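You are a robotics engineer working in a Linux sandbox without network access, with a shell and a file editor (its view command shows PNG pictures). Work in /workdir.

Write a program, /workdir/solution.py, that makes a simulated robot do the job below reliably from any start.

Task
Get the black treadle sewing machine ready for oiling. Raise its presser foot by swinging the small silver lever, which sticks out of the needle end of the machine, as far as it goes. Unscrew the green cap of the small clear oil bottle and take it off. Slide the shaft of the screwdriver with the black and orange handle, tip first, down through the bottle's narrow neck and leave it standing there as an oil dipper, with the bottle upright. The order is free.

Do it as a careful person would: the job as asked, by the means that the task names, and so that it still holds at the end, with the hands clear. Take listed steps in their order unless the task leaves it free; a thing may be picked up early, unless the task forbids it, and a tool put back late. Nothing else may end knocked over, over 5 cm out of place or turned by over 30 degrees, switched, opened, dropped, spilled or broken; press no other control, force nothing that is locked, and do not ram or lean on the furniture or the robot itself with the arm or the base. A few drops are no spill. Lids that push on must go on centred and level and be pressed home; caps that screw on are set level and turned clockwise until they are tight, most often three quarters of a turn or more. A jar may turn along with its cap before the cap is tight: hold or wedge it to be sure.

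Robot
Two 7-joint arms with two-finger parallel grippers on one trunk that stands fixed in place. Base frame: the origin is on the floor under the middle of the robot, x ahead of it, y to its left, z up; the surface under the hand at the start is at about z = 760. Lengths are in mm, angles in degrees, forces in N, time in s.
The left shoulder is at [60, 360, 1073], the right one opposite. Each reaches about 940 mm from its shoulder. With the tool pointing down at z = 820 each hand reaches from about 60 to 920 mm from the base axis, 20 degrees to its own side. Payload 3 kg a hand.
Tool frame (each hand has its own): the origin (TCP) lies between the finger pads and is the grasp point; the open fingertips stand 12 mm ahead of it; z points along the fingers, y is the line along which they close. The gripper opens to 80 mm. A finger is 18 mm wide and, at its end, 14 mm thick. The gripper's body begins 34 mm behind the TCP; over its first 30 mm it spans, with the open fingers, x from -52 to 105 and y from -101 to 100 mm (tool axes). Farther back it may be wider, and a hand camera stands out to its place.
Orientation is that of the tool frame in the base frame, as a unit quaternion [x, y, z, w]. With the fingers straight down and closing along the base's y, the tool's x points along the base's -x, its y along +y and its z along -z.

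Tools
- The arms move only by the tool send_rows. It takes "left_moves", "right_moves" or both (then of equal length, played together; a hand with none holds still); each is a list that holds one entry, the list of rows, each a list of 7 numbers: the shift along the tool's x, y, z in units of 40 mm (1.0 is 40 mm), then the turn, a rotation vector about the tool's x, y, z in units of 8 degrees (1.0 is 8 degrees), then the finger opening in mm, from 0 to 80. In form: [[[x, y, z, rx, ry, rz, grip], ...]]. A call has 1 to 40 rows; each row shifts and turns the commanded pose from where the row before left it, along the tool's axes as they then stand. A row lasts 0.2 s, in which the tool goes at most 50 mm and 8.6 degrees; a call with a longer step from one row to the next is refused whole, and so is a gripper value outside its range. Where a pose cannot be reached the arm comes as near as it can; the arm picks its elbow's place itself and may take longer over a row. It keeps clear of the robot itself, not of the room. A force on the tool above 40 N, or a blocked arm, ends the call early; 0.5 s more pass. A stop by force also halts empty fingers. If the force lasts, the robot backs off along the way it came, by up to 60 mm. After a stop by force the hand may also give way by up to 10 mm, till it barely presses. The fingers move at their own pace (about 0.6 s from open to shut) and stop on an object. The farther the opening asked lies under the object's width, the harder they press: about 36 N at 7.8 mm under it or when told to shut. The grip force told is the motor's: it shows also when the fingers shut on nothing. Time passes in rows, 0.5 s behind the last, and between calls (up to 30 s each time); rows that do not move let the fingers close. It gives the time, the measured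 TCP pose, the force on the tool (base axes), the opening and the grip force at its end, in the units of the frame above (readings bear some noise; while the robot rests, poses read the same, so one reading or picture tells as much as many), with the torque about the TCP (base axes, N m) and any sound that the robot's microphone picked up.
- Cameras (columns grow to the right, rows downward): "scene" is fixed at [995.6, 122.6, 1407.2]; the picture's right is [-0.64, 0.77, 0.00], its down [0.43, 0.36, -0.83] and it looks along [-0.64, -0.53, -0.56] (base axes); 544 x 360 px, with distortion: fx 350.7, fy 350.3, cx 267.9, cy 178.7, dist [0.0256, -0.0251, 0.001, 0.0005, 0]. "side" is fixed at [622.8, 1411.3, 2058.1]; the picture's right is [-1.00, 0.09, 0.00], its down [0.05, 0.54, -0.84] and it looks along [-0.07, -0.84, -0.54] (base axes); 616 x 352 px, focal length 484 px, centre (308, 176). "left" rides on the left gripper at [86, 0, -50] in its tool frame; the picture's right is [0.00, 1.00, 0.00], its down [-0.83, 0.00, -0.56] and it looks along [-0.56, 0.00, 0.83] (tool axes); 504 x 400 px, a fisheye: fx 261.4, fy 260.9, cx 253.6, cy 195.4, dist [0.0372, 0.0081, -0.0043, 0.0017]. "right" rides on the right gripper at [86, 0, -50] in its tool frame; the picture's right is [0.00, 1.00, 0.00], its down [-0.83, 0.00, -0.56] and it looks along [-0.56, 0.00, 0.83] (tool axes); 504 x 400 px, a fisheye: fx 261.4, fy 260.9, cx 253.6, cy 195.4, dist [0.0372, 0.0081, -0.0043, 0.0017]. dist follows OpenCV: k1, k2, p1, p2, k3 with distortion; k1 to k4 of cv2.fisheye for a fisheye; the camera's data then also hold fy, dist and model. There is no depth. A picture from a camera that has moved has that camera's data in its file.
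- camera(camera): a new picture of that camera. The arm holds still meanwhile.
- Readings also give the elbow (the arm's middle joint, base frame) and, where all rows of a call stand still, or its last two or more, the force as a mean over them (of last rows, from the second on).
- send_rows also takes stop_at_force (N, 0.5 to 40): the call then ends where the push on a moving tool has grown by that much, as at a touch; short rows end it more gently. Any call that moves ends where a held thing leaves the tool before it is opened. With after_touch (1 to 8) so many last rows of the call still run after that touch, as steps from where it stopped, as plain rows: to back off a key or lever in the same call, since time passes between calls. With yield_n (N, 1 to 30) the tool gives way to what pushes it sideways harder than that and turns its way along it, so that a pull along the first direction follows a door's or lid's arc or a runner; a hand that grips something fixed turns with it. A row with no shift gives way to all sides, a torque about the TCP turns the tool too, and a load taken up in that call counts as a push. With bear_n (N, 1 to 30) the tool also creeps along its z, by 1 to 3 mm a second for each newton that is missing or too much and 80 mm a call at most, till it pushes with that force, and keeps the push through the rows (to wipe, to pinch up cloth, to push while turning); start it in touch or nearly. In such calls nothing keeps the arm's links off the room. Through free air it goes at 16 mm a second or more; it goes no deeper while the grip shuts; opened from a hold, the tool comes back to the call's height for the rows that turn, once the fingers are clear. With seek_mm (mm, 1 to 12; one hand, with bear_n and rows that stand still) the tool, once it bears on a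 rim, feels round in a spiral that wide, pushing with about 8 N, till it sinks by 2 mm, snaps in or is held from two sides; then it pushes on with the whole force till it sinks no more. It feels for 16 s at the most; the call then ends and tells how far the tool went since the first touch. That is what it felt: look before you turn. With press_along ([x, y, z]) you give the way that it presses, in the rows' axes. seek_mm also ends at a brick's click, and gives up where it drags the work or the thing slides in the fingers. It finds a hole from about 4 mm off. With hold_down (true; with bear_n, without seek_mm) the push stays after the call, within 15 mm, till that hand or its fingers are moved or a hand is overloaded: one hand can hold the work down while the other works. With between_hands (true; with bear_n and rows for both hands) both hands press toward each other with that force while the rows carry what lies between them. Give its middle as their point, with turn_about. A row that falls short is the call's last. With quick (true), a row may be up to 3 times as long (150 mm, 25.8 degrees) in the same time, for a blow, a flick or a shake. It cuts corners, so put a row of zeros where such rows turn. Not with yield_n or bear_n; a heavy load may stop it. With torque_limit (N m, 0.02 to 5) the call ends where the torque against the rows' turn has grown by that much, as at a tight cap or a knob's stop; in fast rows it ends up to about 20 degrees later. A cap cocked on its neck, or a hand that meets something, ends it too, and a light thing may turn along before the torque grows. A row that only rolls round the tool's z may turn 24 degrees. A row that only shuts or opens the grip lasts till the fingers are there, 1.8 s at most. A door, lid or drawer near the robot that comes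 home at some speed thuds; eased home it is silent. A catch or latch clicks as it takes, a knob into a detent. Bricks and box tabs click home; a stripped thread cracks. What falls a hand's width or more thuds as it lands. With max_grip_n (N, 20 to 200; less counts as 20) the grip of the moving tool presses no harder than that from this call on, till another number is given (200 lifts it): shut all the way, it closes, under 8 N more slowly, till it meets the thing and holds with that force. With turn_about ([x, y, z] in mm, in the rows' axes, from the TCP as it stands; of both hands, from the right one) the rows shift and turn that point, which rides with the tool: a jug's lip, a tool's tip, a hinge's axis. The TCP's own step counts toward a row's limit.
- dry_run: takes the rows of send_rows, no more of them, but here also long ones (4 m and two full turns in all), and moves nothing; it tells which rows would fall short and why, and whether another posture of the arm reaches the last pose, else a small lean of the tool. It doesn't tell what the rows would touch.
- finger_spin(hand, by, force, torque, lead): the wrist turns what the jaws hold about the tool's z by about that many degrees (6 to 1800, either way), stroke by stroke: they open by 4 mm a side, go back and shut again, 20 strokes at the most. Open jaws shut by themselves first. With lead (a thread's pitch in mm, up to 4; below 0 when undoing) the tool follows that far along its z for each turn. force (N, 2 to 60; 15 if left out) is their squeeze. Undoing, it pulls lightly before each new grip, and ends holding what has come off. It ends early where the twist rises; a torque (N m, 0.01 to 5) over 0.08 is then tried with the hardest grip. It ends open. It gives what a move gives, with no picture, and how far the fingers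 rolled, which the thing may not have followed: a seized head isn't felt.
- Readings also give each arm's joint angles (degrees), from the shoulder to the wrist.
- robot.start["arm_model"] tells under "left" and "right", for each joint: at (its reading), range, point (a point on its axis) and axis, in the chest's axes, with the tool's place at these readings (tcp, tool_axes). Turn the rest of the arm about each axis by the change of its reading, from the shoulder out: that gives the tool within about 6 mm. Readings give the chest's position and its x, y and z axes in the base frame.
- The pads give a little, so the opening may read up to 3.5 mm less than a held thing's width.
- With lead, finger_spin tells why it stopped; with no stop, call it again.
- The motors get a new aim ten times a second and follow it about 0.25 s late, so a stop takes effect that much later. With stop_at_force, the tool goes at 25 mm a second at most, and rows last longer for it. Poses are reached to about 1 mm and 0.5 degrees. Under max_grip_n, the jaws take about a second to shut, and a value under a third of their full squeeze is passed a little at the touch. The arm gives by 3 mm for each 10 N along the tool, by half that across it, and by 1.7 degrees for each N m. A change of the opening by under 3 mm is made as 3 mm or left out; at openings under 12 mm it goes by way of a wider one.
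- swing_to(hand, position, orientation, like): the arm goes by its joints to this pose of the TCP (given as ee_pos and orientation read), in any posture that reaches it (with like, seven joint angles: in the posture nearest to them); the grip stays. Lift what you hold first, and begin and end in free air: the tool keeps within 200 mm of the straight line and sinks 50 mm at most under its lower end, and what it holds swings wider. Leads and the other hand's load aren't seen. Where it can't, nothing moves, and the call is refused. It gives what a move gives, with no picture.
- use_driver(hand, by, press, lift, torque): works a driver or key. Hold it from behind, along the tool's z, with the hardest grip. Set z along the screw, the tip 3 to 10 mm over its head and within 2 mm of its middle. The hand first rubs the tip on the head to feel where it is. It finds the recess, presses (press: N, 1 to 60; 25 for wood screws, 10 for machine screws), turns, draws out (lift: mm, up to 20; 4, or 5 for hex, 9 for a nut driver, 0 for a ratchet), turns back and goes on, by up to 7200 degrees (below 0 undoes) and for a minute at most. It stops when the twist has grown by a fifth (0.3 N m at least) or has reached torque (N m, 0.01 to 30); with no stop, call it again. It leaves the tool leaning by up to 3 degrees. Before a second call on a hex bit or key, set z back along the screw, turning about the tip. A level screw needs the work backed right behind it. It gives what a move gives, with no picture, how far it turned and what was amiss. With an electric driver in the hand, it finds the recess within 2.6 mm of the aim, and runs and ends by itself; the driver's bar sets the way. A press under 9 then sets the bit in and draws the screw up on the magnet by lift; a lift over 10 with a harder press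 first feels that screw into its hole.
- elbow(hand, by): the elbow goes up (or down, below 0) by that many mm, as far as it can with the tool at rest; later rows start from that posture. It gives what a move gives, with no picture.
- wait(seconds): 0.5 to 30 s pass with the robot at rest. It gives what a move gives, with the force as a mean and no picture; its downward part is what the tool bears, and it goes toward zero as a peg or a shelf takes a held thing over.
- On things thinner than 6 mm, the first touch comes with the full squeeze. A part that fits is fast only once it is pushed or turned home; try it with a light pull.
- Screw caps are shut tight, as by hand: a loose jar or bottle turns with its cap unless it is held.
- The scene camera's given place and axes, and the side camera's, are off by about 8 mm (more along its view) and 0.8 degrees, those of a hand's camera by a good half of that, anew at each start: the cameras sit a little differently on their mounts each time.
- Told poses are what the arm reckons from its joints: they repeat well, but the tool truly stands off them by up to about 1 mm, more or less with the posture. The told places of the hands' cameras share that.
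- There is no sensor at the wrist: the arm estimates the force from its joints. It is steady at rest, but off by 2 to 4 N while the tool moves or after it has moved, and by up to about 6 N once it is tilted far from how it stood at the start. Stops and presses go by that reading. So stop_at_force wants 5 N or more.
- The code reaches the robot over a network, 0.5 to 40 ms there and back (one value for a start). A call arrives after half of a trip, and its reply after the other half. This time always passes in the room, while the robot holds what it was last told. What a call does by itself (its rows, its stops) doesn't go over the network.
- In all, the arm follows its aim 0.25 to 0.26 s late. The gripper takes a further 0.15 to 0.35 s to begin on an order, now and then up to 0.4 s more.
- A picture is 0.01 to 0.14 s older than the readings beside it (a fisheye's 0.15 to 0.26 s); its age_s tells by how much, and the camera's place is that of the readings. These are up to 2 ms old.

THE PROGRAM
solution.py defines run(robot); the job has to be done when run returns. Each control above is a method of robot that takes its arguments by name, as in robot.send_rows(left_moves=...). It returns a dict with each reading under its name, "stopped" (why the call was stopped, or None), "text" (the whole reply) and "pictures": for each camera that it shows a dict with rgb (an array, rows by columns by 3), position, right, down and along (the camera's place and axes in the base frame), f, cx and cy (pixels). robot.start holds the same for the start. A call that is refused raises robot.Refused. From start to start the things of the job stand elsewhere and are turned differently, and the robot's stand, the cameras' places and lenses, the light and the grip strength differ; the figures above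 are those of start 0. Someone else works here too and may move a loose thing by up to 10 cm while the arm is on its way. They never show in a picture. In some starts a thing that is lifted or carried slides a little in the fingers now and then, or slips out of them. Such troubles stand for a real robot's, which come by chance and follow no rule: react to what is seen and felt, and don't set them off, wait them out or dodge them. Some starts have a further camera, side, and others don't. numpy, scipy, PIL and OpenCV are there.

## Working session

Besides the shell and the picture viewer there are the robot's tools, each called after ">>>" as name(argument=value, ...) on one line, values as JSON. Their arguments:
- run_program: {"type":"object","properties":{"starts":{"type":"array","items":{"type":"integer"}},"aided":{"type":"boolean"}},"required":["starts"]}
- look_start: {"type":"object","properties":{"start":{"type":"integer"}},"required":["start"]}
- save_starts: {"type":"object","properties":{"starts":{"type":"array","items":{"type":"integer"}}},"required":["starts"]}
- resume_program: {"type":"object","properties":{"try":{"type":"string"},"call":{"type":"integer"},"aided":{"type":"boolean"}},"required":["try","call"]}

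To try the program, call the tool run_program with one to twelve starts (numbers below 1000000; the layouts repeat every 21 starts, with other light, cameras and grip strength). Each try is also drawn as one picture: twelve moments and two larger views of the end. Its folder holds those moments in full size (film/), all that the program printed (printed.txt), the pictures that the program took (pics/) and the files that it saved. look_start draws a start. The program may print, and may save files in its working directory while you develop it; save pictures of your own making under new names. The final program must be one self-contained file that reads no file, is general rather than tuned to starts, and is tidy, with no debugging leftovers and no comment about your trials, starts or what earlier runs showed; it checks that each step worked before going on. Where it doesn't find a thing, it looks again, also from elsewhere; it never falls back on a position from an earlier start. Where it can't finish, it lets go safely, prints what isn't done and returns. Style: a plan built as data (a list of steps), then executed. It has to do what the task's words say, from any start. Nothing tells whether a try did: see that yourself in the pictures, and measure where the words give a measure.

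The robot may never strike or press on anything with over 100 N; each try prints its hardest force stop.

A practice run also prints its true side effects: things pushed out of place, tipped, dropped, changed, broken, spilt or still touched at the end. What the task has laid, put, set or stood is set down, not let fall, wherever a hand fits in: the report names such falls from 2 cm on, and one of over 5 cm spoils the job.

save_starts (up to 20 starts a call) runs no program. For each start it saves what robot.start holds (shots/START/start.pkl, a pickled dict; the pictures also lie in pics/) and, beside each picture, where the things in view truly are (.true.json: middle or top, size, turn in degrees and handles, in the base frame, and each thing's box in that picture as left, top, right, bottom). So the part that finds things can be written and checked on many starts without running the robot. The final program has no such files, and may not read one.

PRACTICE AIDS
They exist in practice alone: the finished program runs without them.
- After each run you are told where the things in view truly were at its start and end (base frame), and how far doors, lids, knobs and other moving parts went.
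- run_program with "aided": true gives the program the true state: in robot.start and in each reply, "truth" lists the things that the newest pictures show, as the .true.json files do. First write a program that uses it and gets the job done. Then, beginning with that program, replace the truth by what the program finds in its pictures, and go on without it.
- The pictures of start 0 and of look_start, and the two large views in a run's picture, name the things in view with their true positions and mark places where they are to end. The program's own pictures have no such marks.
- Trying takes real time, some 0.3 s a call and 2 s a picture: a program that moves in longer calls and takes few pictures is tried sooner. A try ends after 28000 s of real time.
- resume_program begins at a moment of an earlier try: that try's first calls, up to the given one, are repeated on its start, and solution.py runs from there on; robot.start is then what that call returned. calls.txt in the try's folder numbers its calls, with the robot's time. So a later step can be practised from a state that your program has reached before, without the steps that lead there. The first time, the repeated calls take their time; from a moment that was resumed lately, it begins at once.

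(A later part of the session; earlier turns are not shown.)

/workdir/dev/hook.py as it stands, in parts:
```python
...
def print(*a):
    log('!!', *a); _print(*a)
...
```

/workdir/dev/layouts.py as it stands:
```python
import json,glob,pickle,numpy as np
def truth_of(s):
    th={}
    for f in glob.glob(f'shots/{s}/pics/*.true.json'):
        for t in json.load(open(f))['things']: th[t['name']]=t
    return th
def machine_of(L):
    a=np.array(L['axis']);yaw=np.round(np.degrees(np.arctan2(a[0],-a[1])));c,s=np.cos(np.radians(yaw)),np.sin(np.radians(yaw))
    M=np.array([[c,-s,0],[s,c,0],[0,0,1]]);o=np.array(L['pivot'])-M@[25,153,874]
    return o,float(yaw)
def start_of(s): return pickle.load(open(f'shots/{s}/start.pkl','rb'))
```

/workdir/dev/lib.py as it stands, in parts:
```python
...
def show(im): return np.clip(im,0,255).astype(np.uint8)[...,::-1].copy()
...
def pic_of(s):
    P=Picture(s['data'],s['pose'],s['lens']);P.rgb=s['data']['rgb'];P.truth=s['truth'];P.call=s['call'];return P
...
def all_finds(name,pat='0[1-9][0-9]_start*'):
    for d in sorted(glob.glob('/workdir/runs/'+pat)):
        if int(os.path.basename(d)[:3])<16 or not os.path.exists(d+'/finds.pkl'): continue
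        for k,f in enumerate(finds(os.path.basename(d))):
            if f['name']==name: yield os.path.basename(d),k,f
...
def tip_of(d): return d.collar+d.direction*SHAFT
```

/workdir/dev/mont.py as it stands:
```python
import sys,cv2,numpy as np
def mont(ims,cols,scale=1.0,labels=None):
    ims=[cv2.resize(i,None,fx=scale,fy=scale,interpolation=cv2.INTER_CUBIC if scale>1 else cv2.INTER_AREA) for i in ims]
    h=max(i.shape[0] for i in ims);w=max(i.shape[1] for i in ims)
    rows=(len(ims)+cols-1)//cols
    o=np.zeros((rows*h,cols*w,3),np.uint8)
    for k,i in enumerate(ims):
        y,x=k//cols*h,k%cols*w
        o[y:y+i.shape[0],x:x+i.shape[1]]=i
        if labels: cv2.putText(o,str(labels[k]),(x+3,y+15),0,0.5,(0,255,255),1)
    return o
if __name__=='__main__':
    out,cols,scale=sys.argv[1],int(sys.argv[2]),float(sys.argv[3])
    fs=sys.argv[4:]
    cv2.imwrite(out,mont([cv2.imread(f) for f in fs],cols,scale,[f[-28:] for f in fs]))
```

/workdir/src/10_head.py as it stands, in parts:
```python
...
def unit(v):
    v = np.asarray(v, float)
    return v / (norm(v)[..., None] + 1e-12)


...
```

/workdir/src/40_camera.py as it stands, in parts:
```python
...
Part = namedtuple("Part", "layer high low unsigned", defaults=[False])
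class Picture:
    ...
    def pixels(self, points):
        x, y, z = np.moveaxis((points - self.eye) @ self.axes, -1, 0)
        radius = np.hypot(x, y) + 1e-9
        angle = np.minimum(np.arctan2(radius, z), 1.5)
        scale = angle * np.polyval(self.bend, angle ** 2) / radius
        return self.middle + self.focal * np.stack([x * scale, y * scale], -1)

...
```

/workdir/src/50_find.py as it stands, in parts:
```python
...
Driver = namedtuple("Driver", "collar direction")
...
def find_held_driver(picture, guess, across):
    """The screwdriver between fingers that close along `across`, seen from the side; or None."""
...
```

View /workdir/view/h41.png

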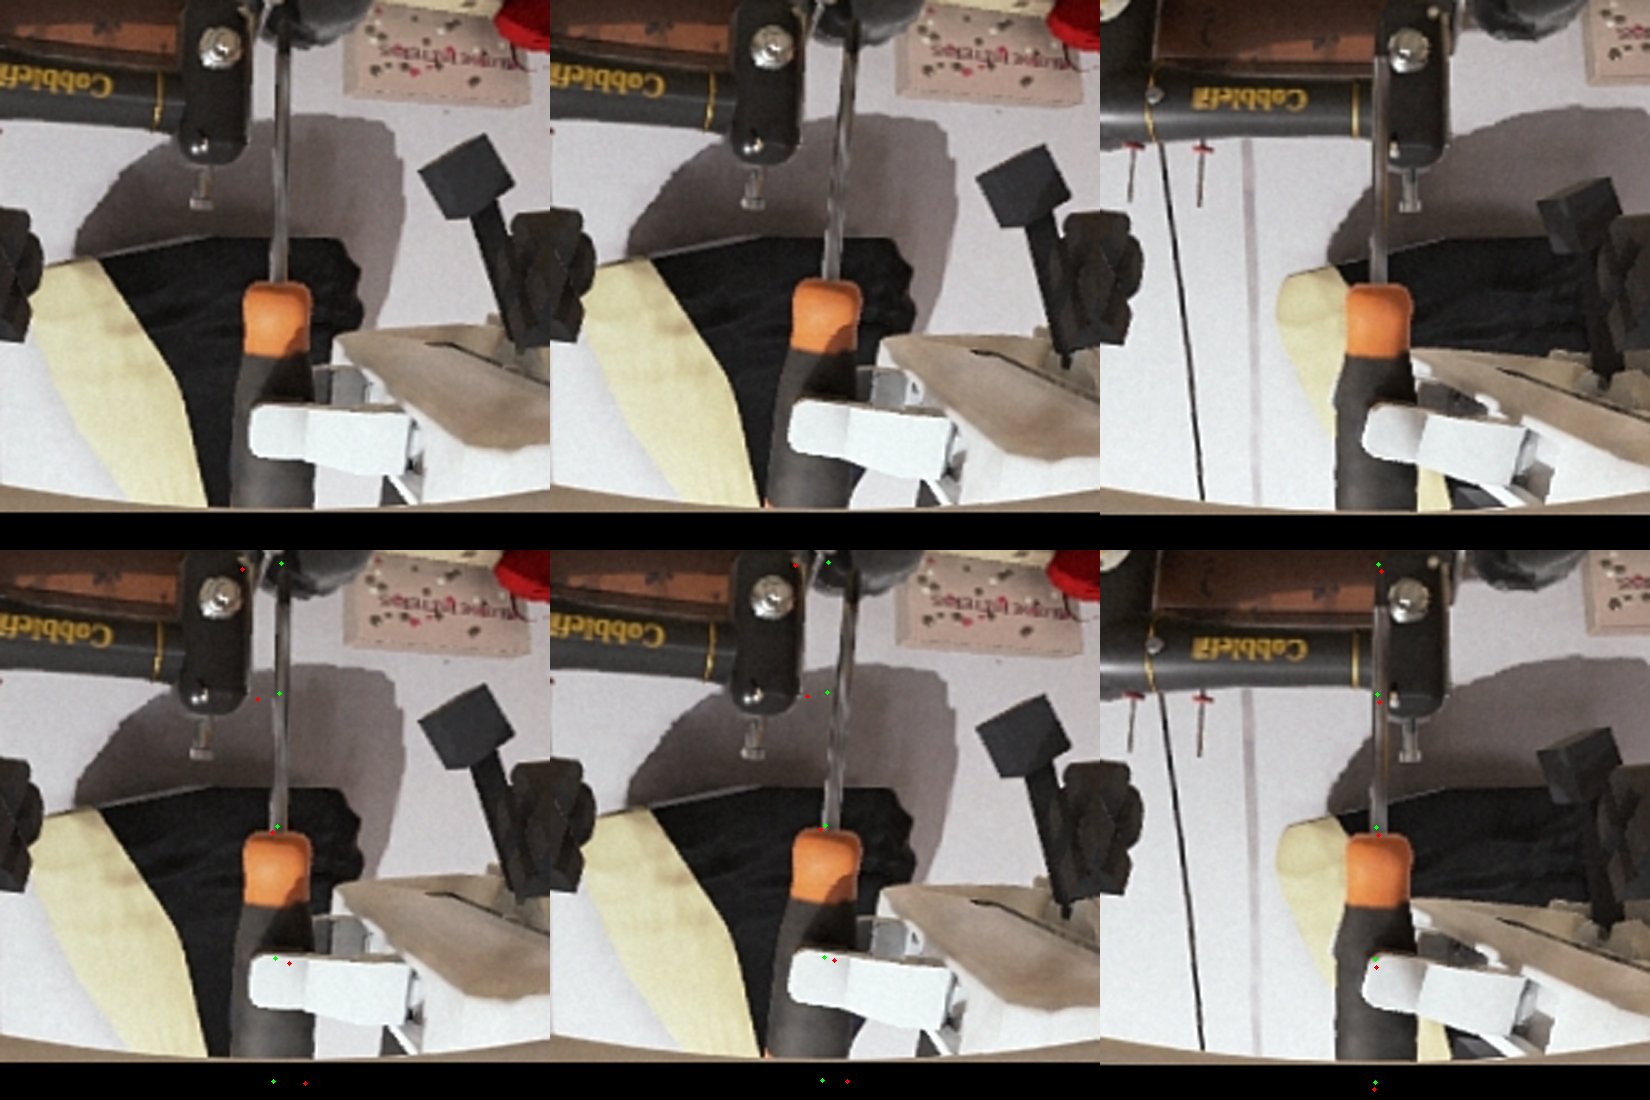

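```bash
cd /workdir; for d in runs/01[6-9]* runs/02*; do grep -H -E '> slide|find_held' $d/log.txt 2>/dev/null | sed 's/runs\///; s/\/log.txt://; s/array//g' | cut -c1-150; done
```

```text
017_start10   > slide 14 2.0 [ 1.8  1.4 -1.5] [ 2.2  4.6 -2.7]
017_start11   > slide 20 0.0 [ 2.1 -3.6  2. ] [  3.2 -11.1   9.1]
017_start14   > slide 16 4.5 [-1.7  0.5  2. ] [-2.   1.9  2.8]
017_start16   > slide 14 3.5 [-2.1  0.1 -1.6] [-2.   0.3 -0.1]
017_start17   > slide 11 4.0 [ 2.7  0.2 -1.3] [ 2.7  0.4 -1.4]
017_start18   > slide 15 1.0 [ 0.3  1.2 -1.6] [ 0.6  3.1 -2.2]
017_start20   > slide 13 2.0 [-0.2  4.3  1. ] [-2.3 11.3  7.4]
017_start9   > slide 18 2.0 [ 0.   1.6 -1.9] [ 0.1  3.7 -3.2]
019_start0   > slide 11 1.5 [ 1.1  1.3 -0.6] [ 1.   4.2 -2.6]
019_start12   > slide 11 2.5 [-2.2 -0.9 -1.3] [-2.3 -2.7 -2.1]
019_start13   > slide 12 10.0 [ 1.9  0.2 -0.8] [ 2.1  0.4 -1.4]
019_start13   > find_held_driver 13 ('err', ([ 0.8, -2.3,  0.4]), 'tip', ([0.3, 0.5, 0.4]))
019_start15   > slide 16 0.5 [ 0.3 -0.9  7. ] [ 2.2 -2.6 20.6]
019_start19   > slide 11 3.5 [ 0.9  0.7 -0.9] [ 1.   3.  -0.8]
019_start2   > slide 11 6.5 [-0.6 -0.7 -1.9] [-0.6 -0.7 -1.8]
019_start20   > slide 11 11.5 [-1.2  0.7 -3.9] [-1.   2.5 -9.4]
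019_start20   > find_held_driver 12 ('err', ([-0.3, -1.7, -0.5]), 'tip', ([-1.8, -2.9, -0.6]))
019_start3   > slide 13 3.5 [ 3.6  3.6 -1.7] [3.9 9.7 0.1]
019_start6   > slide 17 7.0 [ 2.   1.6 -0.1] [2.  3.3 0.2]
019_start8   > slide 11 4.0 [0.7 0.2 0. ] [ 0.7  0.5 -0.2]
021_start22   > slide 16 2.0 [-1.4 -1.5  6.1] [-4.9 -4.3 17.2]
021_start22   > find_held_driver 17 ('err', ([-0.5,  7.5, -0.7]), 'tip', ([-0.9, 19.7, -1.4]))
021_start24   > slide 13 2.5 [ 1.3 -0.2 -2. ] [ 0.8 -0.3 -4.1]
021_start24   > find_held_driver 14 ('err', ([-0.1, -0.2,  0. ]), 'tip', ([ 1.1, -0.3,  0. ]))
021_start25   > slide 13 0.5 [ 2.  -0.2 -3.1] [ 0.8 -0.8 -5.9]
021_start25   > find_held_driver 14 ('err', ([-1.1, -3.4,  0.8]), 'tip', ([-2.2, -5.3,  0.7]))
021_start26   > slide 13 10.5 [ 1.2  1.7 -1.8] [ 0.9  5.4 -3.1]
021_start26   > find_held_driver 14 ('err', ([-2.4, -2.4,  1. ]), 'tip', ([-6. , -1.2,  0.9]))
021_start27   > slide 21 5.0 [ 3.2 -0.1 -0.2] [ 3.3 -0.5  0.6]
021_start27   > find_held_driver 22 ('err', ([ 2.3, -1.4,  2.1]), 'tip', ([ 2.4, -1.9,  2.1]))
021_start28   > slide 13 1.5 [ 1.3 -0.3 -1.5] [ 1.2 -0.4 -1.8]
021_start28   > find_held_driver 14 ('err', ([-0.3,  0.5,  1. ]), 'tip', ([-0.4,  1.5,  1. ]))
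021_start30   > slide 13 1.5 [-2.7 -0.1 -0.4] [-2.8 -0.6 -0.8]
021_start30   > find_held_driver 14 ('err', ([ 0.2, -1.2, -1.3]), 'tip', ([ 0.6, -0.2, -1.3]))
021_start31   > slide 21 4.5 [ 2.9  0.1 -0.6] [ 3.3  1.7 -2.1]
021_start31   > find_held_driver 22 ('err', ([ 1. ,  0.4, -1.4]), 'tip', ([ 1.4,  2.1, -1.4]))
021_start32   > slide 20 2.0 [-0.5  1.3 -1. ] [-0.9  2.6 -2.7]
021_start32   > find_held_driver 21 ('err', ([ 2.1, -0.3,  0.3]), 'tip', ([3. , 0.6, 0.3]))
021_start33   > slide 15 5.5 [ 2.  -0.1 -1.2] [ 2.  -0.4 -1.4]
021_start33   > find_held_driver 16 ('err', ([-0.3,  0.6, -1.5]), 'tip', ([-0.6,  0.9, -1.5]))
021_start34   > slide 14 30.0 [ 4.4 -0.3  3.1] [ 4.  -1.4  4.8]
021_start34   > find_held_driver 15 ('err', ([ 0.5, -3.1, -2.5]), 'tip', ([-0.6, -2.8, -2.5]))
021_start40   > slide 13 14.0 [ 0.5  0.6 -2.1] [ 0.4  0.6 -2.3]
021_start40   > find_held_driver 14 ('err', ([-0.6,  0.6,  0.3]), 'tip', ([-0.8,  0.6,  0.3]))
022_start35   > slide 14 1.0 [ 2.7  0.4 -2.3] [ 2.2  1.4 -4.2]
022_start35   > find_held_driver 15 ('err', ([ 0.9, -0.3,  0.6]), 'tip', ([ 2.1, -0.2,  0.6]))
022_start36   > slide 25 2.5 [ 1.8  0.4 -2. ] [ 1.7  0.7 -4.1]
022_start36   > find_held_driver 26 ('err', ([ 0.4, -1.7,  0.5]), 'tip', ([ 0.7, -3.5,  0.5]))
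022_start37   > slide 14 2.0 [-1.7 -1.4 -0.4] [-1.7 -3.3 -0.4]
022_start37   > find_held_driver 15 ('err', ([ 1.4, -1.4, -0.3]), 'tip', ([ 3.3,  0.6, -0.2]))
022_start38   > slide 14 10.5 [ 1.8  0.6 -1.1] [1.7 1.7 0.4]
022_start38   > find_held_driver 15 ('err', ([ 0.8, -0.7, -1. ]), 'tip', ([ 1.5,  1. , -1. ]))
022_start41   > slide 14 4.0 [-0.9 -0.5 -1. ] [-0.8 -1.6 -3.1]
022_start41   > find_held_driver 15 ('err', ([ 1.1, -2.2,  1.3]), 'tip', ([  6.3, -17.4,   2.1]))
022_start41   > slide 17 2.0 [-0.6 -0.5 -2.4] [  0.3  -1.5 -12.4]
022_start41   > find_held_driver 18 ('err', ([ 1.6, -4. ,  0.5]), 'tip', ([  8. , -24.5,   0.7]))
022_start41   > slide 26 3.5 [-0.8  0.1 -0.9] [-0.7 -0.1 -1.2]
022_start41   > find_held_driver 27 ('err', ([-0.1, -0.1,  2.1]), 'tip', ([0.1, 0. , 2.1]))
022_start42   > slide 14 1.0 [ 1.9  1.2 -1.1] [ 1.9  4.3 -2.5]
022_start42   > find_held_driver 15 ('err', ([ 0.6, -1.5,  1.5]), 'tip', ([ 3.8, -2. ,  1.5]))
022_start43   > slide 14 0.0 [-1.2 -0.5 -1.2] [-1.2 -0.9 -1.1]
022_start43   > find_held_driver 15 ('err', ([ 1.1, -0.9,  3.2]), 'tip', ([0.5, 0.9, 3.2]))
022_start44   > slide 14 3.0 [-2.2 -0.6 -0.7] [-2.2 -1.  -1.1]
022_start44   > find_held_driver 15 ('err', ([ 0.4, -0.7,  0.1]), 'tip', ([1.1, 0.2, 0.1]))
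022_start45   > slide 17 3.5 [ 3.1  1.1 -1.4] [ 3.1  4.5 -2.4]
022_start45   > find_held_driver 18 ('err', ([ 0.2,  1.2, -0.6]), 'tip', ([-0.3,  4.5, -0.6]))
022_start55   > slide 21 2.0 [0.3 1.  5.9] [-2.4  2.6 18.2]
022_start55   > find_held_driver 22 ('err', ([0.1, 3.6, 0. ]), 'tip', ([-2.1, 18.6, -0.7]))
```

```bash
cd /workdir; cat src/40_camera.py
```

```text
# ---------------------------------------------------------------------------------------------
# The hand cameras
# ---------------------------------------------------------------------------------------------

# Part of a pattern: points where a layer of the picture is high, and their neighbours where it is
# low. If it is unsigned, only a difference counts. A pattern is a list of such parts.
Part = namedtuple("Part", "layer high low unsigned", defaults=[False])


class Picture:
    """A fisheye picture, taken with the tool at a pose and the lens at a pose on the tool."""

    def __init__(self, data, pose, lens):
        self.focal = np.array([data["f"], data.get("fy", data["f"])])
        self.middle = np.array([data["cx"], data["cy"]])
        self.bend = [*data["dist"][::-1], 1.0]
        self.pose = pose
        self.eye = pose[0] + pose[1] @ lens[0]
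        self.axes = pose[1] @ lens[1] @ turn(UP, 90)
        red, green, blue = cv2.split(cv2.GaussianBlur(np.float32(data["rgb"]), (0, 0), 0.6))
        hue = np.dstack([red - green, green - blue]) / (red[..., None] + 25)
        # Each layer is scaled so that a step of 1 is a clear difference.
        self.layers = {"light": np.log((red + green + blue) / 3 + 8) * 2,
                       "green": np.clip((green - np.maximum(red, blue)) / np.sqrt(green + 25) * 0.9, -0.2, 1.8),
                       "gold": (np.minimum(red, green) - blue) / (red + 40) * 8,
                       "orange": np.maximum(2 - 8 * norm(hue - np.float32([0.36, 0.19])), 0)}

    def pixels(self, points):
        x, y, z = np.moveaxis((points - self.eye) @ self.axes, -1, 0)
        radius = np.hypot(x, y) + 1e-9
        angle = np.minimum(np.arctan2(radius, z), 1.5)
        scale = angle * np.polyval(self.bend, angle ** 2) / radius
        return self.middle + self.focal * np.stack([x * scale, y * scale], -1)

    def sample(self, layer, points):
        """A layer's values at a two-dimensional array of points; NaN outside the picture."""
        pixels = self.pixels(points).astype(np.float32)
        return cv2.remap(self.layers[layer], pixels, None, cv2.INTER_LINEAR, borderValue=np.nan)

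    def match(self, pattern, origins, frames):
        """From -1 to 1, how clearly the picture shows a pattern in each of the given places."""
        marks = []
        for layer, *sides, unsigned in pattern:
            high, low = (self.sample(layer, carried(side, origins, frames)) for side in sides)
            steps = np.nan_to_num(np.tanh(high - low))
            marks.append((np.abs(steps) if unsigned else steps).mean(1))
        return np.mean(marks, axis=0)

    def match_round(self, pattern, origins, directions):
        """The same for a round thing; the pattern's z is its axis and its x faces the camera."""
        across = unit(np.cross(directions, self.eye - origins))
        directions = np.broadcast_to(directions, across.shape)
        return self.match(pattern, origins,
                          np.stack([np.cross(across, directions), across, directions], -1))


def lattice(steps, counts):
    return np.array(list(product(*(range(-n, n + 1) for n in counts)))) * steps


def rated(score, candidates):
    return np.concatenate([score(candidates[k:k + 2000]) for k in range(0, len(candidates), 2000)])


def search(score, centre, steps, counts, levels=5):
    """The parameters that score best, on a lattice round the centre and then on ever finer ones."""
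    best = np.array(centre, float)
    for level in range(levels):
        grid = best + lattice(np.divide(steps, 2 ** level), np.minimum(counts, 1) if level else counts)
        scores = rated(score, grid)
        best = grid[scores.argmax()]
    return best, scores.max()


def edges(layer, lines, spacing, reach):
    """Part of a pattern: lines, each given as its two ends and the way to its high side."""
    high, low = [], []
    for first, last, way in np.array(lines, float):
        points = np.linspace(first, last, int(norm(last - first) / spacing) + 1)
        high.append(points + unit(way) * reach)
        low.append(points - unit(way) * reach)
    return Part(layer, np.concatenate(high), np.concatenate(low))


# The edges of a finger's dark pad and of its white link, with y counted from the gripping face.
PAD_EDGES = [((9, 9.3, -3), (9, 9.3, 10), Y), ((9, 1, 11.2), (9, 8, 11.2), UP),
             ((-9, 1, -3.3), (-9, 8, -3.3), -UP), ((6, 9.3, -3.8), (-7, 9.3, -3.4), -UP)]
LINK_EDGES = [((9, 10, 11.2), (9, 13, 11.2), UP), ((9, 14.2, -3), (9, 14.2, 10), Y),
              ((9, 16.3, -5.1), (9, 26, -19.4), (0, 3, 2)), ((9, 26.6, -21), (9, 26.6, -28), Y)]


def find_lens(pictures, opening):
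    """How the lens truly sits on the tool, from the edges of the fingers, or None."""
    parts = [edges("light", PAD_EDGES[:1], 1.5, 0.45), edges("light", PAD_EDGES[1:], 1.5, 0.45),
             edges("light", LINK_EDGES, 1.5, 0.45)._replace(unsigned=True)]
    pattern = [Part(layer, *((side + Y * opening / 2) * [1, finger, 1] for side in sides), unsigned)
               for layer, *sides, unsigned in parts for finger in (1, -1)]

    def lenses(errors):
        """Errors: three shifts along the lens's axes, and its roll."""
        return LENS[0] + errors[:, :3] @ LENS[1].T, LENS[1] @ about_z(np.radians(errors[:, 3]))

    def score(errors):
        places, frames = lenses(errors)
        marks = []
        for picture in pictures:
            seen = picture.pose[1] @ LENS[1] @ frames.transpose(0, 2, 1)
            marks.append(picture.match(pattern, picture.eye - np.einsum("nij,nj->ni", seen, places), seen))
        return np.mean(marks, axis=0)

    error = search(score, np.zeros(4), (0.7, 0.7, 1.6, 0), (14, 14, 14, 0), 1)[0]
    error, mark = search(score, error, (0.4, 0.4, 0.8, 0.25), (3, 3, 4, 4))
    return tuple(part[0] for part in lenses(error[None])) if mark > 0.3 else None
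```

```bash
cd /workdir; cat > dev/t51.py <<'EOF'
from lib import *
ims=[]
for run,k,f in all_finds('find_held_driver'):
    P=pic_of(f['pictures'][0]);g=Driver(*f['args'][0]);r=Driver(*f['found'])
    im=show(P.rgb)
    for t in (-100,0,102):
        q=P.pixels((r.collar+r.direction*t)[None])[0];cv2.circle(im,tuple(q.astype(int)),3,(0,0,255),-1)
    cv2.putText(im,run[4:]+':'+str(k),(5,20),0,.7,(0,255,255),2)
    ims.append(cv2.resize(im,None,fx=.55,fy=.55,interpolation=cv2.INTER_AREA))
while len(ims)%6: ims.append(ims[0]*0)
cv2.imwrite('/workdir/view/held.png',np.vstack([np.hstack(ims[k:k+6]) for k in range(0,len(ims),6)]))
EOF
cd dev && python3 t51.py
```

```text
(no output)
```

View /workdir/view/held.png

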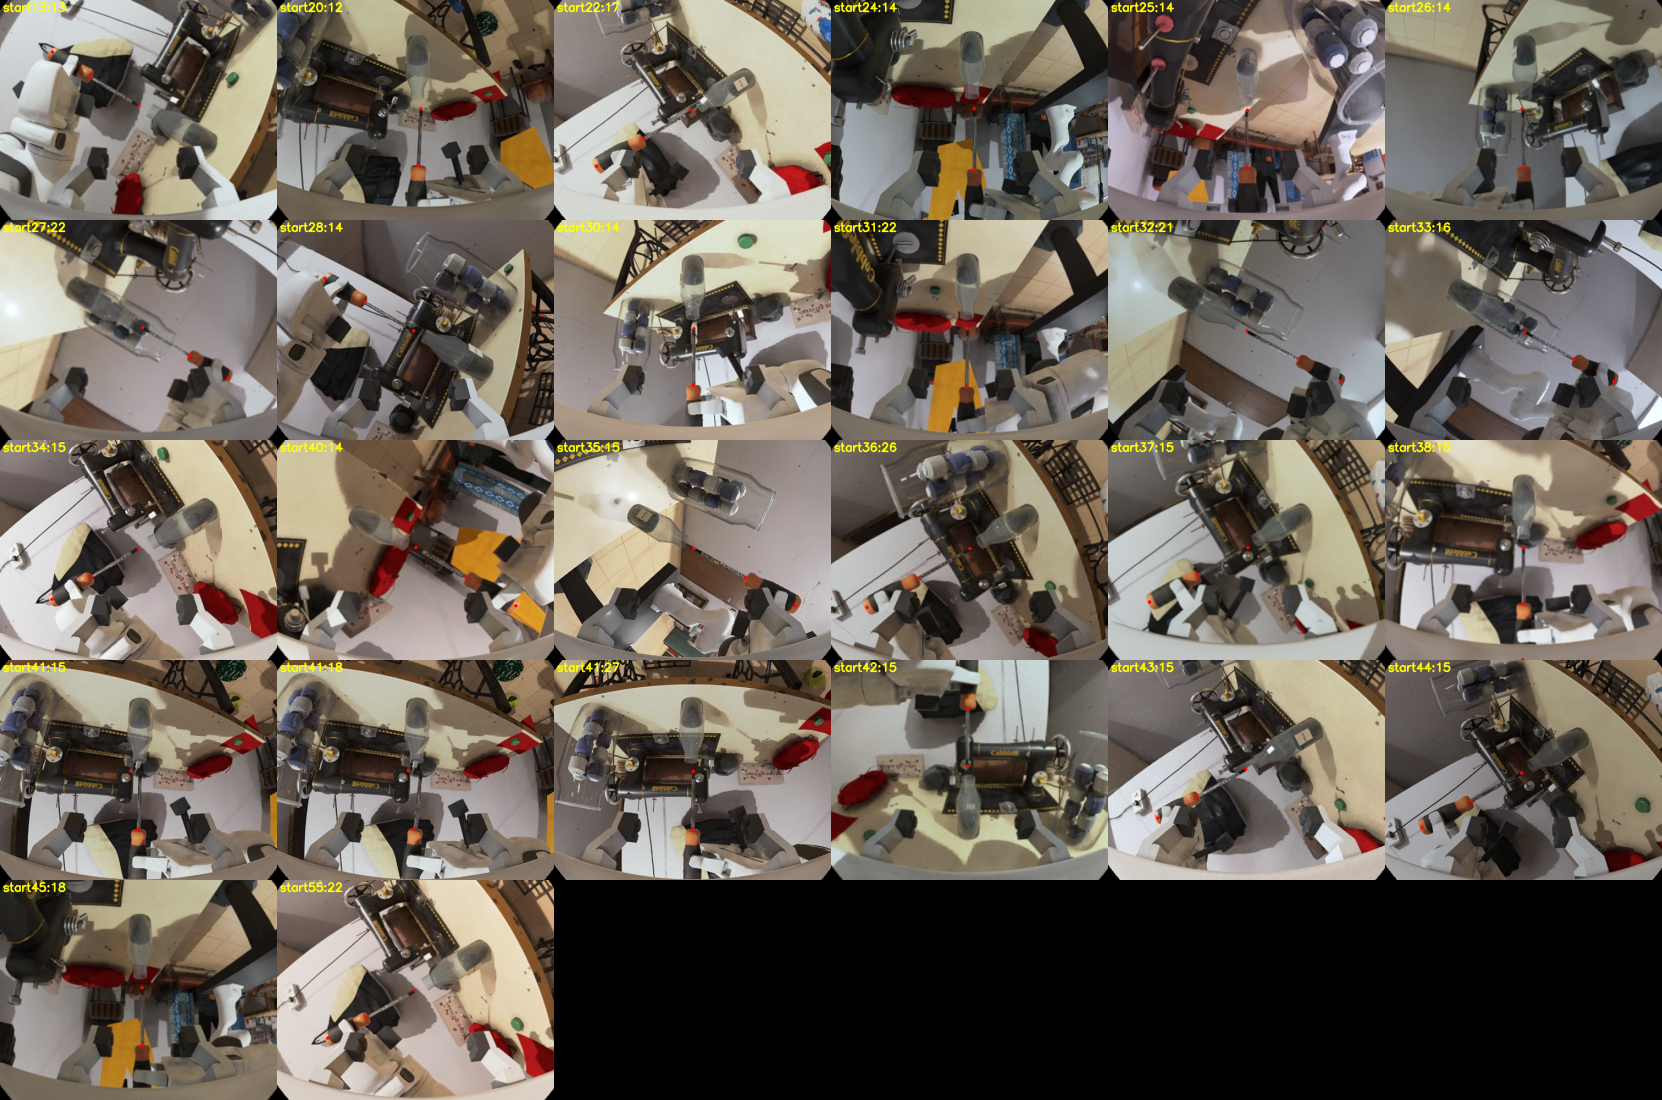

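```bash
cd /workdir; cp -r src dev/src_022; cat > dev/t52.py <<'EOF'
from lib import *
import lib
base_pattern=driver_pattern
def pat_shaft(w):
    def pattern(picture,driver,reach):
        parts=base_pattern(picture,driver,reach)
        al=np.arange(8,90,6.0)
        pts=np.array([(0,s*3.0,a) for a in al for s in (1,-1)]);out=np.array([(0,s,0) for a in al for s in (1,-1)])
        return parts+[Part('light',pts-out*min(reach,3),pts+out*reach,True)]*w
    return pattern
def pat_line(w):
    def pattern(picture,driver,reach):
        parts=base_pattern(picture,driver,reach)
        al=np.arange(8,100,6.0)
        pts=np.array([(0,s*3.0,a) for a in al for s in (1,-1)]);out=np.array([(0,s,0) for a in al for s in (1,-1)])
        return parts+[Part('light',pts-out*min(reach,3),pts+out*reach,True)]*w
    return pattern
cases=[]
for run,k,f in all_finds('find_held_driver'):
    P=pic_of(f['pictures'][0]);g=Driver(*f['args'][0]);r=Driver(*f['found']);ac=f['args'][1]
    cases.append((run[4:]+':'+str(k),P,g,r,ac))
rng=np.random.default_rng(0)
pert=[(0,0,0)]+[tuple(rng.uniform(-1,1,3)*[10,5,14]) for _ in range(4)]
for name,pt in (('base',base_pattern),('shaft1',pat_shaft(1)),('shaft2',pat_shaft(2))):
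    lib.driver_pattern=pt
    bad=0;t0=time.time();line=[]
    for lab,P,g,r,ac in cases:
        side=np.cross(ac,g.direction);outs=[]
        for a,b,c in pert:
            gg=Driver(g.collar+a*g.direction+b*side,unit(g.direction*100+(c-b)*side))
            o=find_held_driver(P,gg,ac)
            outs.append(np.nan if o is None else (tip_of(o)-tip_of(g))@side)
        line.append(f"{lab[5:]} {np.round(outs).astype(int) if not np.isnan(outs).any() else outs}")
        bad+=np.sum(~(np.abs(outs-np.median(outs))<3))
    print(name,bad,time.time()-t0);print(' | '.join(line))
EOF
cd dev && python3 t52.py
```

```text
base 3 5.758471965789795
13:13 [-2 -2 -2 -2 -2] | 20:12 [7 7 7 7 7] | 22:17 [1 2 2 1 2] | 24:14 [-3 -3 -3 -3 -3] | 25:14 [1 1 1 1 2] | 26:14 [-6 -5 -5 -5 -5] | 27:22 [4 4 4 4 4] | 28:14 [-3 -3 -3 -4 -3] | 30:14 [1 1 1 1 1] | 31:22 [-1 -1 -1 -1 -1] | 32:21 [-1 -2 -1 -1 -1] | 33:16 [-2 -2 -2 -2 -2] | 34:15 [6 6 6 6 6] | 40:14 [-3 -3 -3 -3 -3] | 35:15 [-2 -2 -2 -2 -2] | 36:26 [-1 -1  0  0 -1] | 37:15 [1 1 1 1 1] | 38:15 [ 0  0 24 -1  0] | 41:15 [-15 -16 -15 -15 -38] | 41:18 [-13 -14  10 -13 -13] | 41:27 [1 1 1 1 1] | 42:15 [-3 -3 -3 -3 -3] | 43:15 [1 1 1 1 1] | 44:15 [1 1 1 1 1] | 45:18 [-1 -1 -1 -1 -1] | 55:22 [ 0 -1  0 -1 -1]
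shaft1 2 8.382120847702026
13:13 [-3 -3 -3 -3 -3] | 20:12 [7 7 7 7 7] | 22:17 [1 1 1 1 1] | 24:14 [-3 -3 -3 -3 -3] | 25:14 [-1  0 -1 -1  2] | 26:14 [-6 -6 -6 -6 -6] | 27:22 [4 4 4 4 4] | 28:14 [-3 -3 -3 -3 -3] | 30:14 [1 0 0 1 0] | 31:22 [-1 -1 -1 -1 -1] | 32:21 [-1 -1 -1 -1 -1] | 33:16 [-2 -2 -2 -2 -2] | 34:15 [6 6 6 6 6] | 40:14 [-3 -4 -3 -3 -3] | 35:15 [-1 -1 -1 -1 -1] | 36:26 [-1 -1 -1  0  0] | 37:15 [1 1 1 1 0] | 38:15 [ 0  0  0  0 -1] | 41:15 [  2 -16 -15 -15 -16] | 41:18 [-14 -14  10 -14 -14] | 41:27 [1 1 1 1 1] | 42:15 [-3 -3 -3 -3 -3] | 43:15 [1 1 1 1 1] | 44:15 [1 1 1 1 1] | 45:18 [-2 -2 -1 -1 -2] | 55:22 [-1  0  0 -1 -1]
shaft2 2 10.626892328262329
13:13 [-3 -3 -3 -3 -3] | 20:12 [7 7 7 7 7] | 22:17 [1 1 1 1 1] | 24:14 [-3 -3 -3 -3 -3] | 25:14 [-2  0 -1 -1  1] | 26:14 [-6 -6 -6 -6 -6] | 27:22 [4 4 4 4 4] | 28:14 [-3 -3 -3 -3 -3] | 30:14 [0 0 0 0 0] | 31:22 [-1 -1 -1 -1 -1] | 32:21 [-1 -2 -1 -1 -1] | 33:16 [-3 -2 -2 -2 -2] | 34:15 [6 6 6 6 6] | 40:14 [-4 -4 -4 -4 -4] | 35:15 [-2 -2 -2 -2 -2] | 36:26 [-1 -1 -1  0 -1] | 37:15 [0 0 0 1 0] | 38:15 [0 0 0 0 0] | 41:15 [  1 -16 -15 -15 -15] | 41:18 [-15 -15  10 -14 -15] | 41:27 [1 1 1 1 1] | 42:15 [-3 -3 -2 -3 -3] | 43:15 [1 1 1 1 1] | 44:15 [1 1 1 1 1] | 45:18 [-2 -2 -2 -1 -2] | 55:22 [ 0 -1  0 -1 -1]
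```

```bash
cd /workdir; cat dev/t44.py; cat dev/t41.py; cat src/30_plan.py
```

```text
from t14 import *
CASES=[(1,(-143,210),(-92,395),152),(1,(-143,210),(-91,268),152),(1,(-143,210),(-171,390),152),(1,(-143,210),(-129,389),152),(13,(-182,225),(1,312),91),(13,(-182,225),(-23,323),91),(13,(-130,250),(-61,276),91),
(17,(-140,129),(-65,230),25),(17,(-140,129),(-43,254),25),(19,(-170,344),(-235,305),-90),(6,(-153,-11),(-59,239),-149),(14,(-239,3),(-61,400),2),(3,(-141,220),(-173,268),-156)]
def case(c):
    n,b,d,a=c;j=job_of(n);j.bottle=in_base(j.machine,(*b,TABLE));j.driver=Driver(in_base(j.machine,(*d,DRIVER_LEVEL)),unit(heading(a+j.machine.yaw)-UP*DRIVER_SLOPE));j.uncapped=True
    for arm in j.arms: arm.resting=False
    return j
def way2(driver,along,lean,side,tilt,skew,back=70):
    flat=turn(UP,skew)@unit(at_height(driver.direction,0))
    r=turn(flat,tilt)@axes(flat*np.sin(np.radians(lean))-UP*np.cos(np.radians(lean)),flat*side)
    grip=driver.collar+driver.direction*along+UP*2
    return [(grip-r[:,2]*b+UP*up,r) for b,up in ((back,0),(35,0),(0,0),(25,25))]
if __name__=='__main__':
  for c in CASES:
    j=case(c);print(c,'shoulder dist',[int(norm((j.driver.collar-j.driver.direction*50-a.shoulder)[:2])) for a in j.arms])
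    par=list(product((-78,-62,-50,-38,-14),range(-60,61,10),(1,-1),(0,),(0,)));ways=[way2(j.driver,*p) for p in par]
    why(j,ways,par,2,**AT_DRIVER)
    for name,par in (('lean',par),('tilt',list(product((-78,-62,-38,-14),range(-60,61,15),(1,-1),(-24,-12,12,24),(0,)))),('skew',list(product((-62,-38,-14),range(-60,61,15),(1,-1),(0,),(-30,-15,15,30))))):
        ways=[way2(j.driver,*p) for p in par]
        print('  ',name,[(len(C),par[C[0].index],int(C[0].merit)) if C else 0 for C in (j.choices(a,ways,**AT_DRIVER) for a in j.arms)])
"""whole job in the stand-in with the screwdriver or the bottle moved"""
from fake import *
import fake,io,contextlib
def moved(n,what,seed):
    rng=np.random.default_rng(seed*100+n)
    F=Fake(n);F.start0=dict(F.start['pictures']);G['find_lens']=lambda *a:LENS;G['find_machine']=lambda *a:F.m;patch(F)
    j=Job(F);j.machine=F.m;j.bottle=F.b;j.driver=F.d
    for _ in range(200):
        s=heading(rng.uniform(0,360))*rng.uniform(50,100)
        if what=='d':
            d=Driver(F.d.collar+s,F.d.direction)
            u=(d.collar+np.outer((-85,-50,-15,20,55,90),d.direction))*[1,1,0]+UP*TABLE
            if on_free_table(j,u[:3],24,['driver']).all() and on_free_table(j,u[3:],12,['driver']).all(): F.d=F.d0=d;return F
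        else:
            b=F.b+s
            if on_free_table(j,b[None],33,BOTTLE).all(): F.b=b;return F
def one(n,what,seed):
    F=moved(n,what,seed)
    if F is None: return print(n,what,seed,'no place')
    R=turn(UP,F.m.yaw);loc=lambda p:((p-F.m.origin)@R)[:2]
    head=f"{n} {what} {seed} b{loc(F.b).round()} d{loc(F.d.collar).round()} {round(wrap(bearing(F.d.direction)-F.m.yaw))}"
    o=[];b0=F.b.copy()
    if not hasattr(Job,'t0'): Job.t0=Job.travel
    def travel(job,choices,purpose):
        c=Job.t0(job,choices,purpose)
        if 'view' not in purpose: o.append(f"{purpose[4:9]}:{c.arm.name[0]}{c.merit:.0f}")
        return c
    Job.travel=travel
    buf=io.StringIO();t=time.time()
    with contextlib.redirect_stdout(buf): run(F)
    L=buf.getvalue().strip().split('\n');ok='ready' in L[-1]
    msgs=list(dict.fromkeys(L[:-1]))
    print('OK  ' if ok else 'FAIL',head,*o,'moved',round(norm(F.b-b0)),'t',round(time.time()-t),msgs or '',flush=True)
if __name__=='__main__':
    for a in sys.argv[1:]:
        n,what,seed=a.split(':');one(int(n),what,int(seed))


# ---------------------------------------------------------------------------------------------
# Free space and motion planning
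# ---------------------------------------------------------------------------------------------

# An upright prism with rounded edges: a rectangle (centre, half sides, yaw) grown by a radius.
Solid = namedtuple("Solid", "name centre half radius low high yaw")
# A way that an arm can go: which of the offered ways, its postures from end to end, its merit.
Option = namedtuple("Option", "index postures merit")


def block(name, x, y, z, radius=0.0):
    half = np.array([np.ptp(x), np.ptp(y)]) / 2 - radius
    return Solid(name, np.array([np.mean(x), np.mean(y), 0]), half, radius, z[0], z[1], 0.0)


def column(name, centre, radius, low, high):
    return Solid(name, at_height(centre, 0), np.zeros(2), radius, low, high, 0.0)


# The room that the arms keep out of, in the machine's frame: the origin is under the middle of
# its bed, x points to its back and y to its needle end.
TABLE_TOP = ((-275, 210), (-365, 620))
KEEP_OUT = [
    block("table", *TABLE_TOP, (0, TABLE)),
    block("bed", (-94, 84), (-194, 183), (TABLE, 764)),
    block("bobbin", (-88, -42), (-33, 13), (TABLE, 780)),
    block("head", (-26, 37), (92, 149), (853, 977), 10),
    block("needle", (-14, 24), (105, 135), (TABLE, 1008)),
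    block("tension", (-50, -10), (103, 135), (877, 909), 12),
    block("take-up", (-42, -20), (88, 114), (935, 962), 8),
    block("lever", (-50, 30), (149, 168), (825, 895)),
    block("arm", (-25, 45), (-180, 95), (895, 1005)),
    block("pillar", (-52, 55), (-180, -75), (TABLE, 970)),
    block("wheel", (-70, 90), (-235, -175), (TABLE, 1000)),
    column("jar", (-197, -165), 70, TABLE, 1018),
    column("rags", (98, 238), 63, TABLE, 815),
    column("rags", (98, 238), 52, 815, 836),
    block("bundle", (-138, 140), (446, 600), (TABLE, 808), 55),
    block("bundle", (-135, 135), (476, 570), (808, 840), 45),
    block("boxes", (92, 260), (-365, 140), (TABLE, 900)),
    block("patterns", (140, 260), (140, 620), (TABLE, 870)),
    block("wall", (125, 600), (-1500, 1500), (980, 2500)),
    block("laundry", (-1500, 600), (1120, 1500), (0, 2500)),
    block("laundry", (-1500, -950), (500, 1500), (1340, 2500)),
    block("laundry", (-1500, 600), (-1500, 1500), (1640, 2500)),
]
ROBOT_STAND = [block("stand", (-290, 170), (-570, 570), (0, 745)),
               column("stand", (-160, 0), 45, 745, 1750)]
ARM_PAD = 12.0      # extra gap that the links keep, since their posture is less sure than the tool's
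NEAR_GAP = 4.0      # least gap of a planned working motion
FREE_GAP = 22.0     # least gap on the way between two of them
LEEWAY = 13.0       # least distance of the joints from their limits
EASED = dict(gap=0.0, leeway=8.0)   # for a motion that the step before has reckoned with


def solid_gaps(solids, centres, radii):
    """Gaps of shape (postures, balls, solids)."""
    table = np.array([[*s.centre[:2], *s.half, s.radius, (s.low + s.high) / 2, (s.high - s.low) / 2,
                       *heading(s.yaw)[:2]] for s in solids], np.float32)
    cx, cy, hx, hy, radius, cz, hz, cos, sin = table.T
    centres = centres.astype(np.float32)
    dx, dy = centres[..., :1] - cx, centres[..., 1:2] - cy
    u, v = np.abs(dx * cos + dy * sin) - hx, np.abs(dy * cos - dx * sin) - hy
    flat = np.sqrt(np.maximum(u, 0) ** 2 + np.maximum(v, 0) ** 2) - radius
    tall = np.abs(centres[..., 2:] - cz) - hz
    outside = np.sqrt(np.maximum(flat, 0) ** 2 + np.maximum(tall, 0) ** 2)
    return outside + np.minimum(np.maximum(flat, tall), 0) - radii.astype(np.float32)[:, None]


def trunk(arm):
    """The column that bears an arm, and its shoulder."""
    return [column("trunk", arm.shoulder, 85, 745, 1000),
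            column("trunk", arm.shoulder, 135, 1000, 1140)]


class Space:
    """What one arm has to keep clear of. Fingers and load may meet the solids named in touch."""

    def __init__(self, arm, solids, other, opening, load=NO_LOAD, touch=()):
        self.arm, self.solids = arm, solids
        self.other_centres, self.other_radii = other
        self.hand = np.vstack([HAND_BALLS, finger_balls(opening), load])
        self.free_pairs = np.outer(np.arange(len(self.hand)) >= len(HAND_BALLS),
                                   [s.name in touch for s in solids])
        self.trunk = trunk(arm)

    def hand_gap(self, p, r):
        centres, radii = carried(self.hand, p, r), self.hand[:, 3]
        gaps = np.where(self.free_pairs, np.inf, solid_gaps(self.solids, centres, radii))
        return np.minimum(gaps.min((1, 2)), self.other_gap(centres, radii))

    def other_gap(self, centres, radii):
        return ball_gap(centres, radii, self.other_centres[None], self.other_radii)

    def link_gap(self, q):
        centres, p, r = self.arm.balls(q)
        radii = ARM_BALLS[:, 4] + ARM_PAD
        hand, hand_radii = carried(self.hand, p, r), self.hand[:, 3]
        return np.min([
            solid_gaps(self.solids, centres, radii).min((1, 2)),
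            self.other_gap(centres, radii),
            solid_gaps(self.trunk, centres[:, 8:], radii[8:]).min((1, 2)),
            solid_gaps(self.trunk, hand, hand_radii).min((1, 2)),
            ball_gap(hand, hand_radii, centres[:, :11], radii[:11]) + 20], axis=0)

    def gap(self, q):
        return np.minimum(self.link_gap(q), self.hand_gap(*self.arm.tool(q)))

    def options(self, ways, near=None, costs=None, start=None, gap=NEAR_GAP, leeway=LEEWAY):
        """The ways that the arm can follow, with the postures to do so, the best first.

        Postures close to `near` are preferred; with `start`, only that first posture is tried.
        """
        p, r = subdivide(ways, 25, 12)
        hand = np.min([self.hand_gap(p[:, t], r[:, t]) for t in range(p.shape[1])], axis=0)
        seeds = [(i, start[None] if start is not None else self.arm.postures(p[i, 0], r[i, 0]))
                 for i in np.flatnonzero(hand >= gap)]
        index = np.array([i for i, q in seeds for _ in q], int)
        if not len(index):
            return []
        trail = np.concatenate([q for _, q in seeds])[:, None]
        least, slack = np.full((2, len(index)), np.inf)
        for t in range(p.shape[1]):
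            q = self.arm.follow(trail[:, -1], p[index, t], r[index, t])
            slack = np.minimum(slack, self.arm.leeway(q))
            keep = ((slack >= leeway) & (np.abs(q - trail[:, -1]).max(1) < 22)
                    & (norm(self.arm.tool(q)[0] - p[index, t]) < 1))
            if keep.any():
                least[keep] = np.minimum(least[keep], self.link_gap(q[keep]))
            keep &= least >= gap
            if not keep.any():
                return []
            trail = np.concatenate([trail, q[:, None]], 1)[keep]
            index, least, slack = index[keep], least[keep], slack[keep]
        merit = (np.interp(hand[index], (0, 10, 30), (0, 25, 35)) + np.minimum(least, 50) / 2
                 + np.interp(slack, (10, 22, 35), (0, 18, 24)))
        if near is not None:
            merit -= norm(trail[:, 0] - near) / 12
        if costs is not None:
            merit -= np.asarray(costs)[index]
        return [Option(index[k], trail[k, 1:], merit[k]) for k in np.argsort(-merit)]

    def route(self, start, goal, rng):
        """Postures that lead from start to goal by straight joint motions, or None."""
        ends = np.array([start, goal])
        end_gaps = self.gap(ends)

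        def free(a, b):
            q = np.linspace(a, b, int(np.abs(b - a).max() / 2.5) + 2)
            from_ends = np.abs(q[:, None] - ends).max(2)
            return bool((self.gap(q) >= np.minimum((end_gaps - 3 + from_ends).min(1), FREE_GAP)).all())

        if free(start, goal):
            return [start, goal]
        low = np.maximum(ends.min(0) - 70, self.arm.limits[:, 0] + 8)
        high = np.minimum(ends.max(0) + 70, self.arm.limits[:, 1] - 8)
        trees = [[[start]], [[goal]]]
        for k in range(1500):
            grown, other = trees[k % 2], trees[1 - k % 2]
            target = rng.uniform(low, high)
            branch = min(grown, key=lambda path: norm(path[-1] - target))
            q = branch[-1] + unit(target - branch[-1]) * min(45, norm(target - branch[-1]))
            if not free(branch[-1], q):
                continue
            grown.append(branch + [q])
            meeting = min(other, key=lambda path: norm(path[-1] - q))
            if free(q, meeting[-1]):
                path = grown[-1] + meeting[::-1]
                return self.shortened(path[::-1] if k % 2 else path, free, rng)
        return None

    @staticmethod
    def shortened(path, free, rng):
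        for _ in range(40):
            if len(path) > 2:
                i, j = np.sort(rng.choice(len(path) - 1, 2, replace=False))
                a, b = (path[k] + (path[k + 1] - path[k]) * rng.random() for k in (i, j))
                if free(a, b):
                    path = path[:i + 1] + [a, b] + path[j + 1:]
        kept, i = [path[0]], 0
        while i < len(path) - 1:
            i = next(j for j in range(len(path) - 1, i, -1) if j == i + 1 or free(path[i], path[j]))
            kept.append(path[i])
        return kept
```

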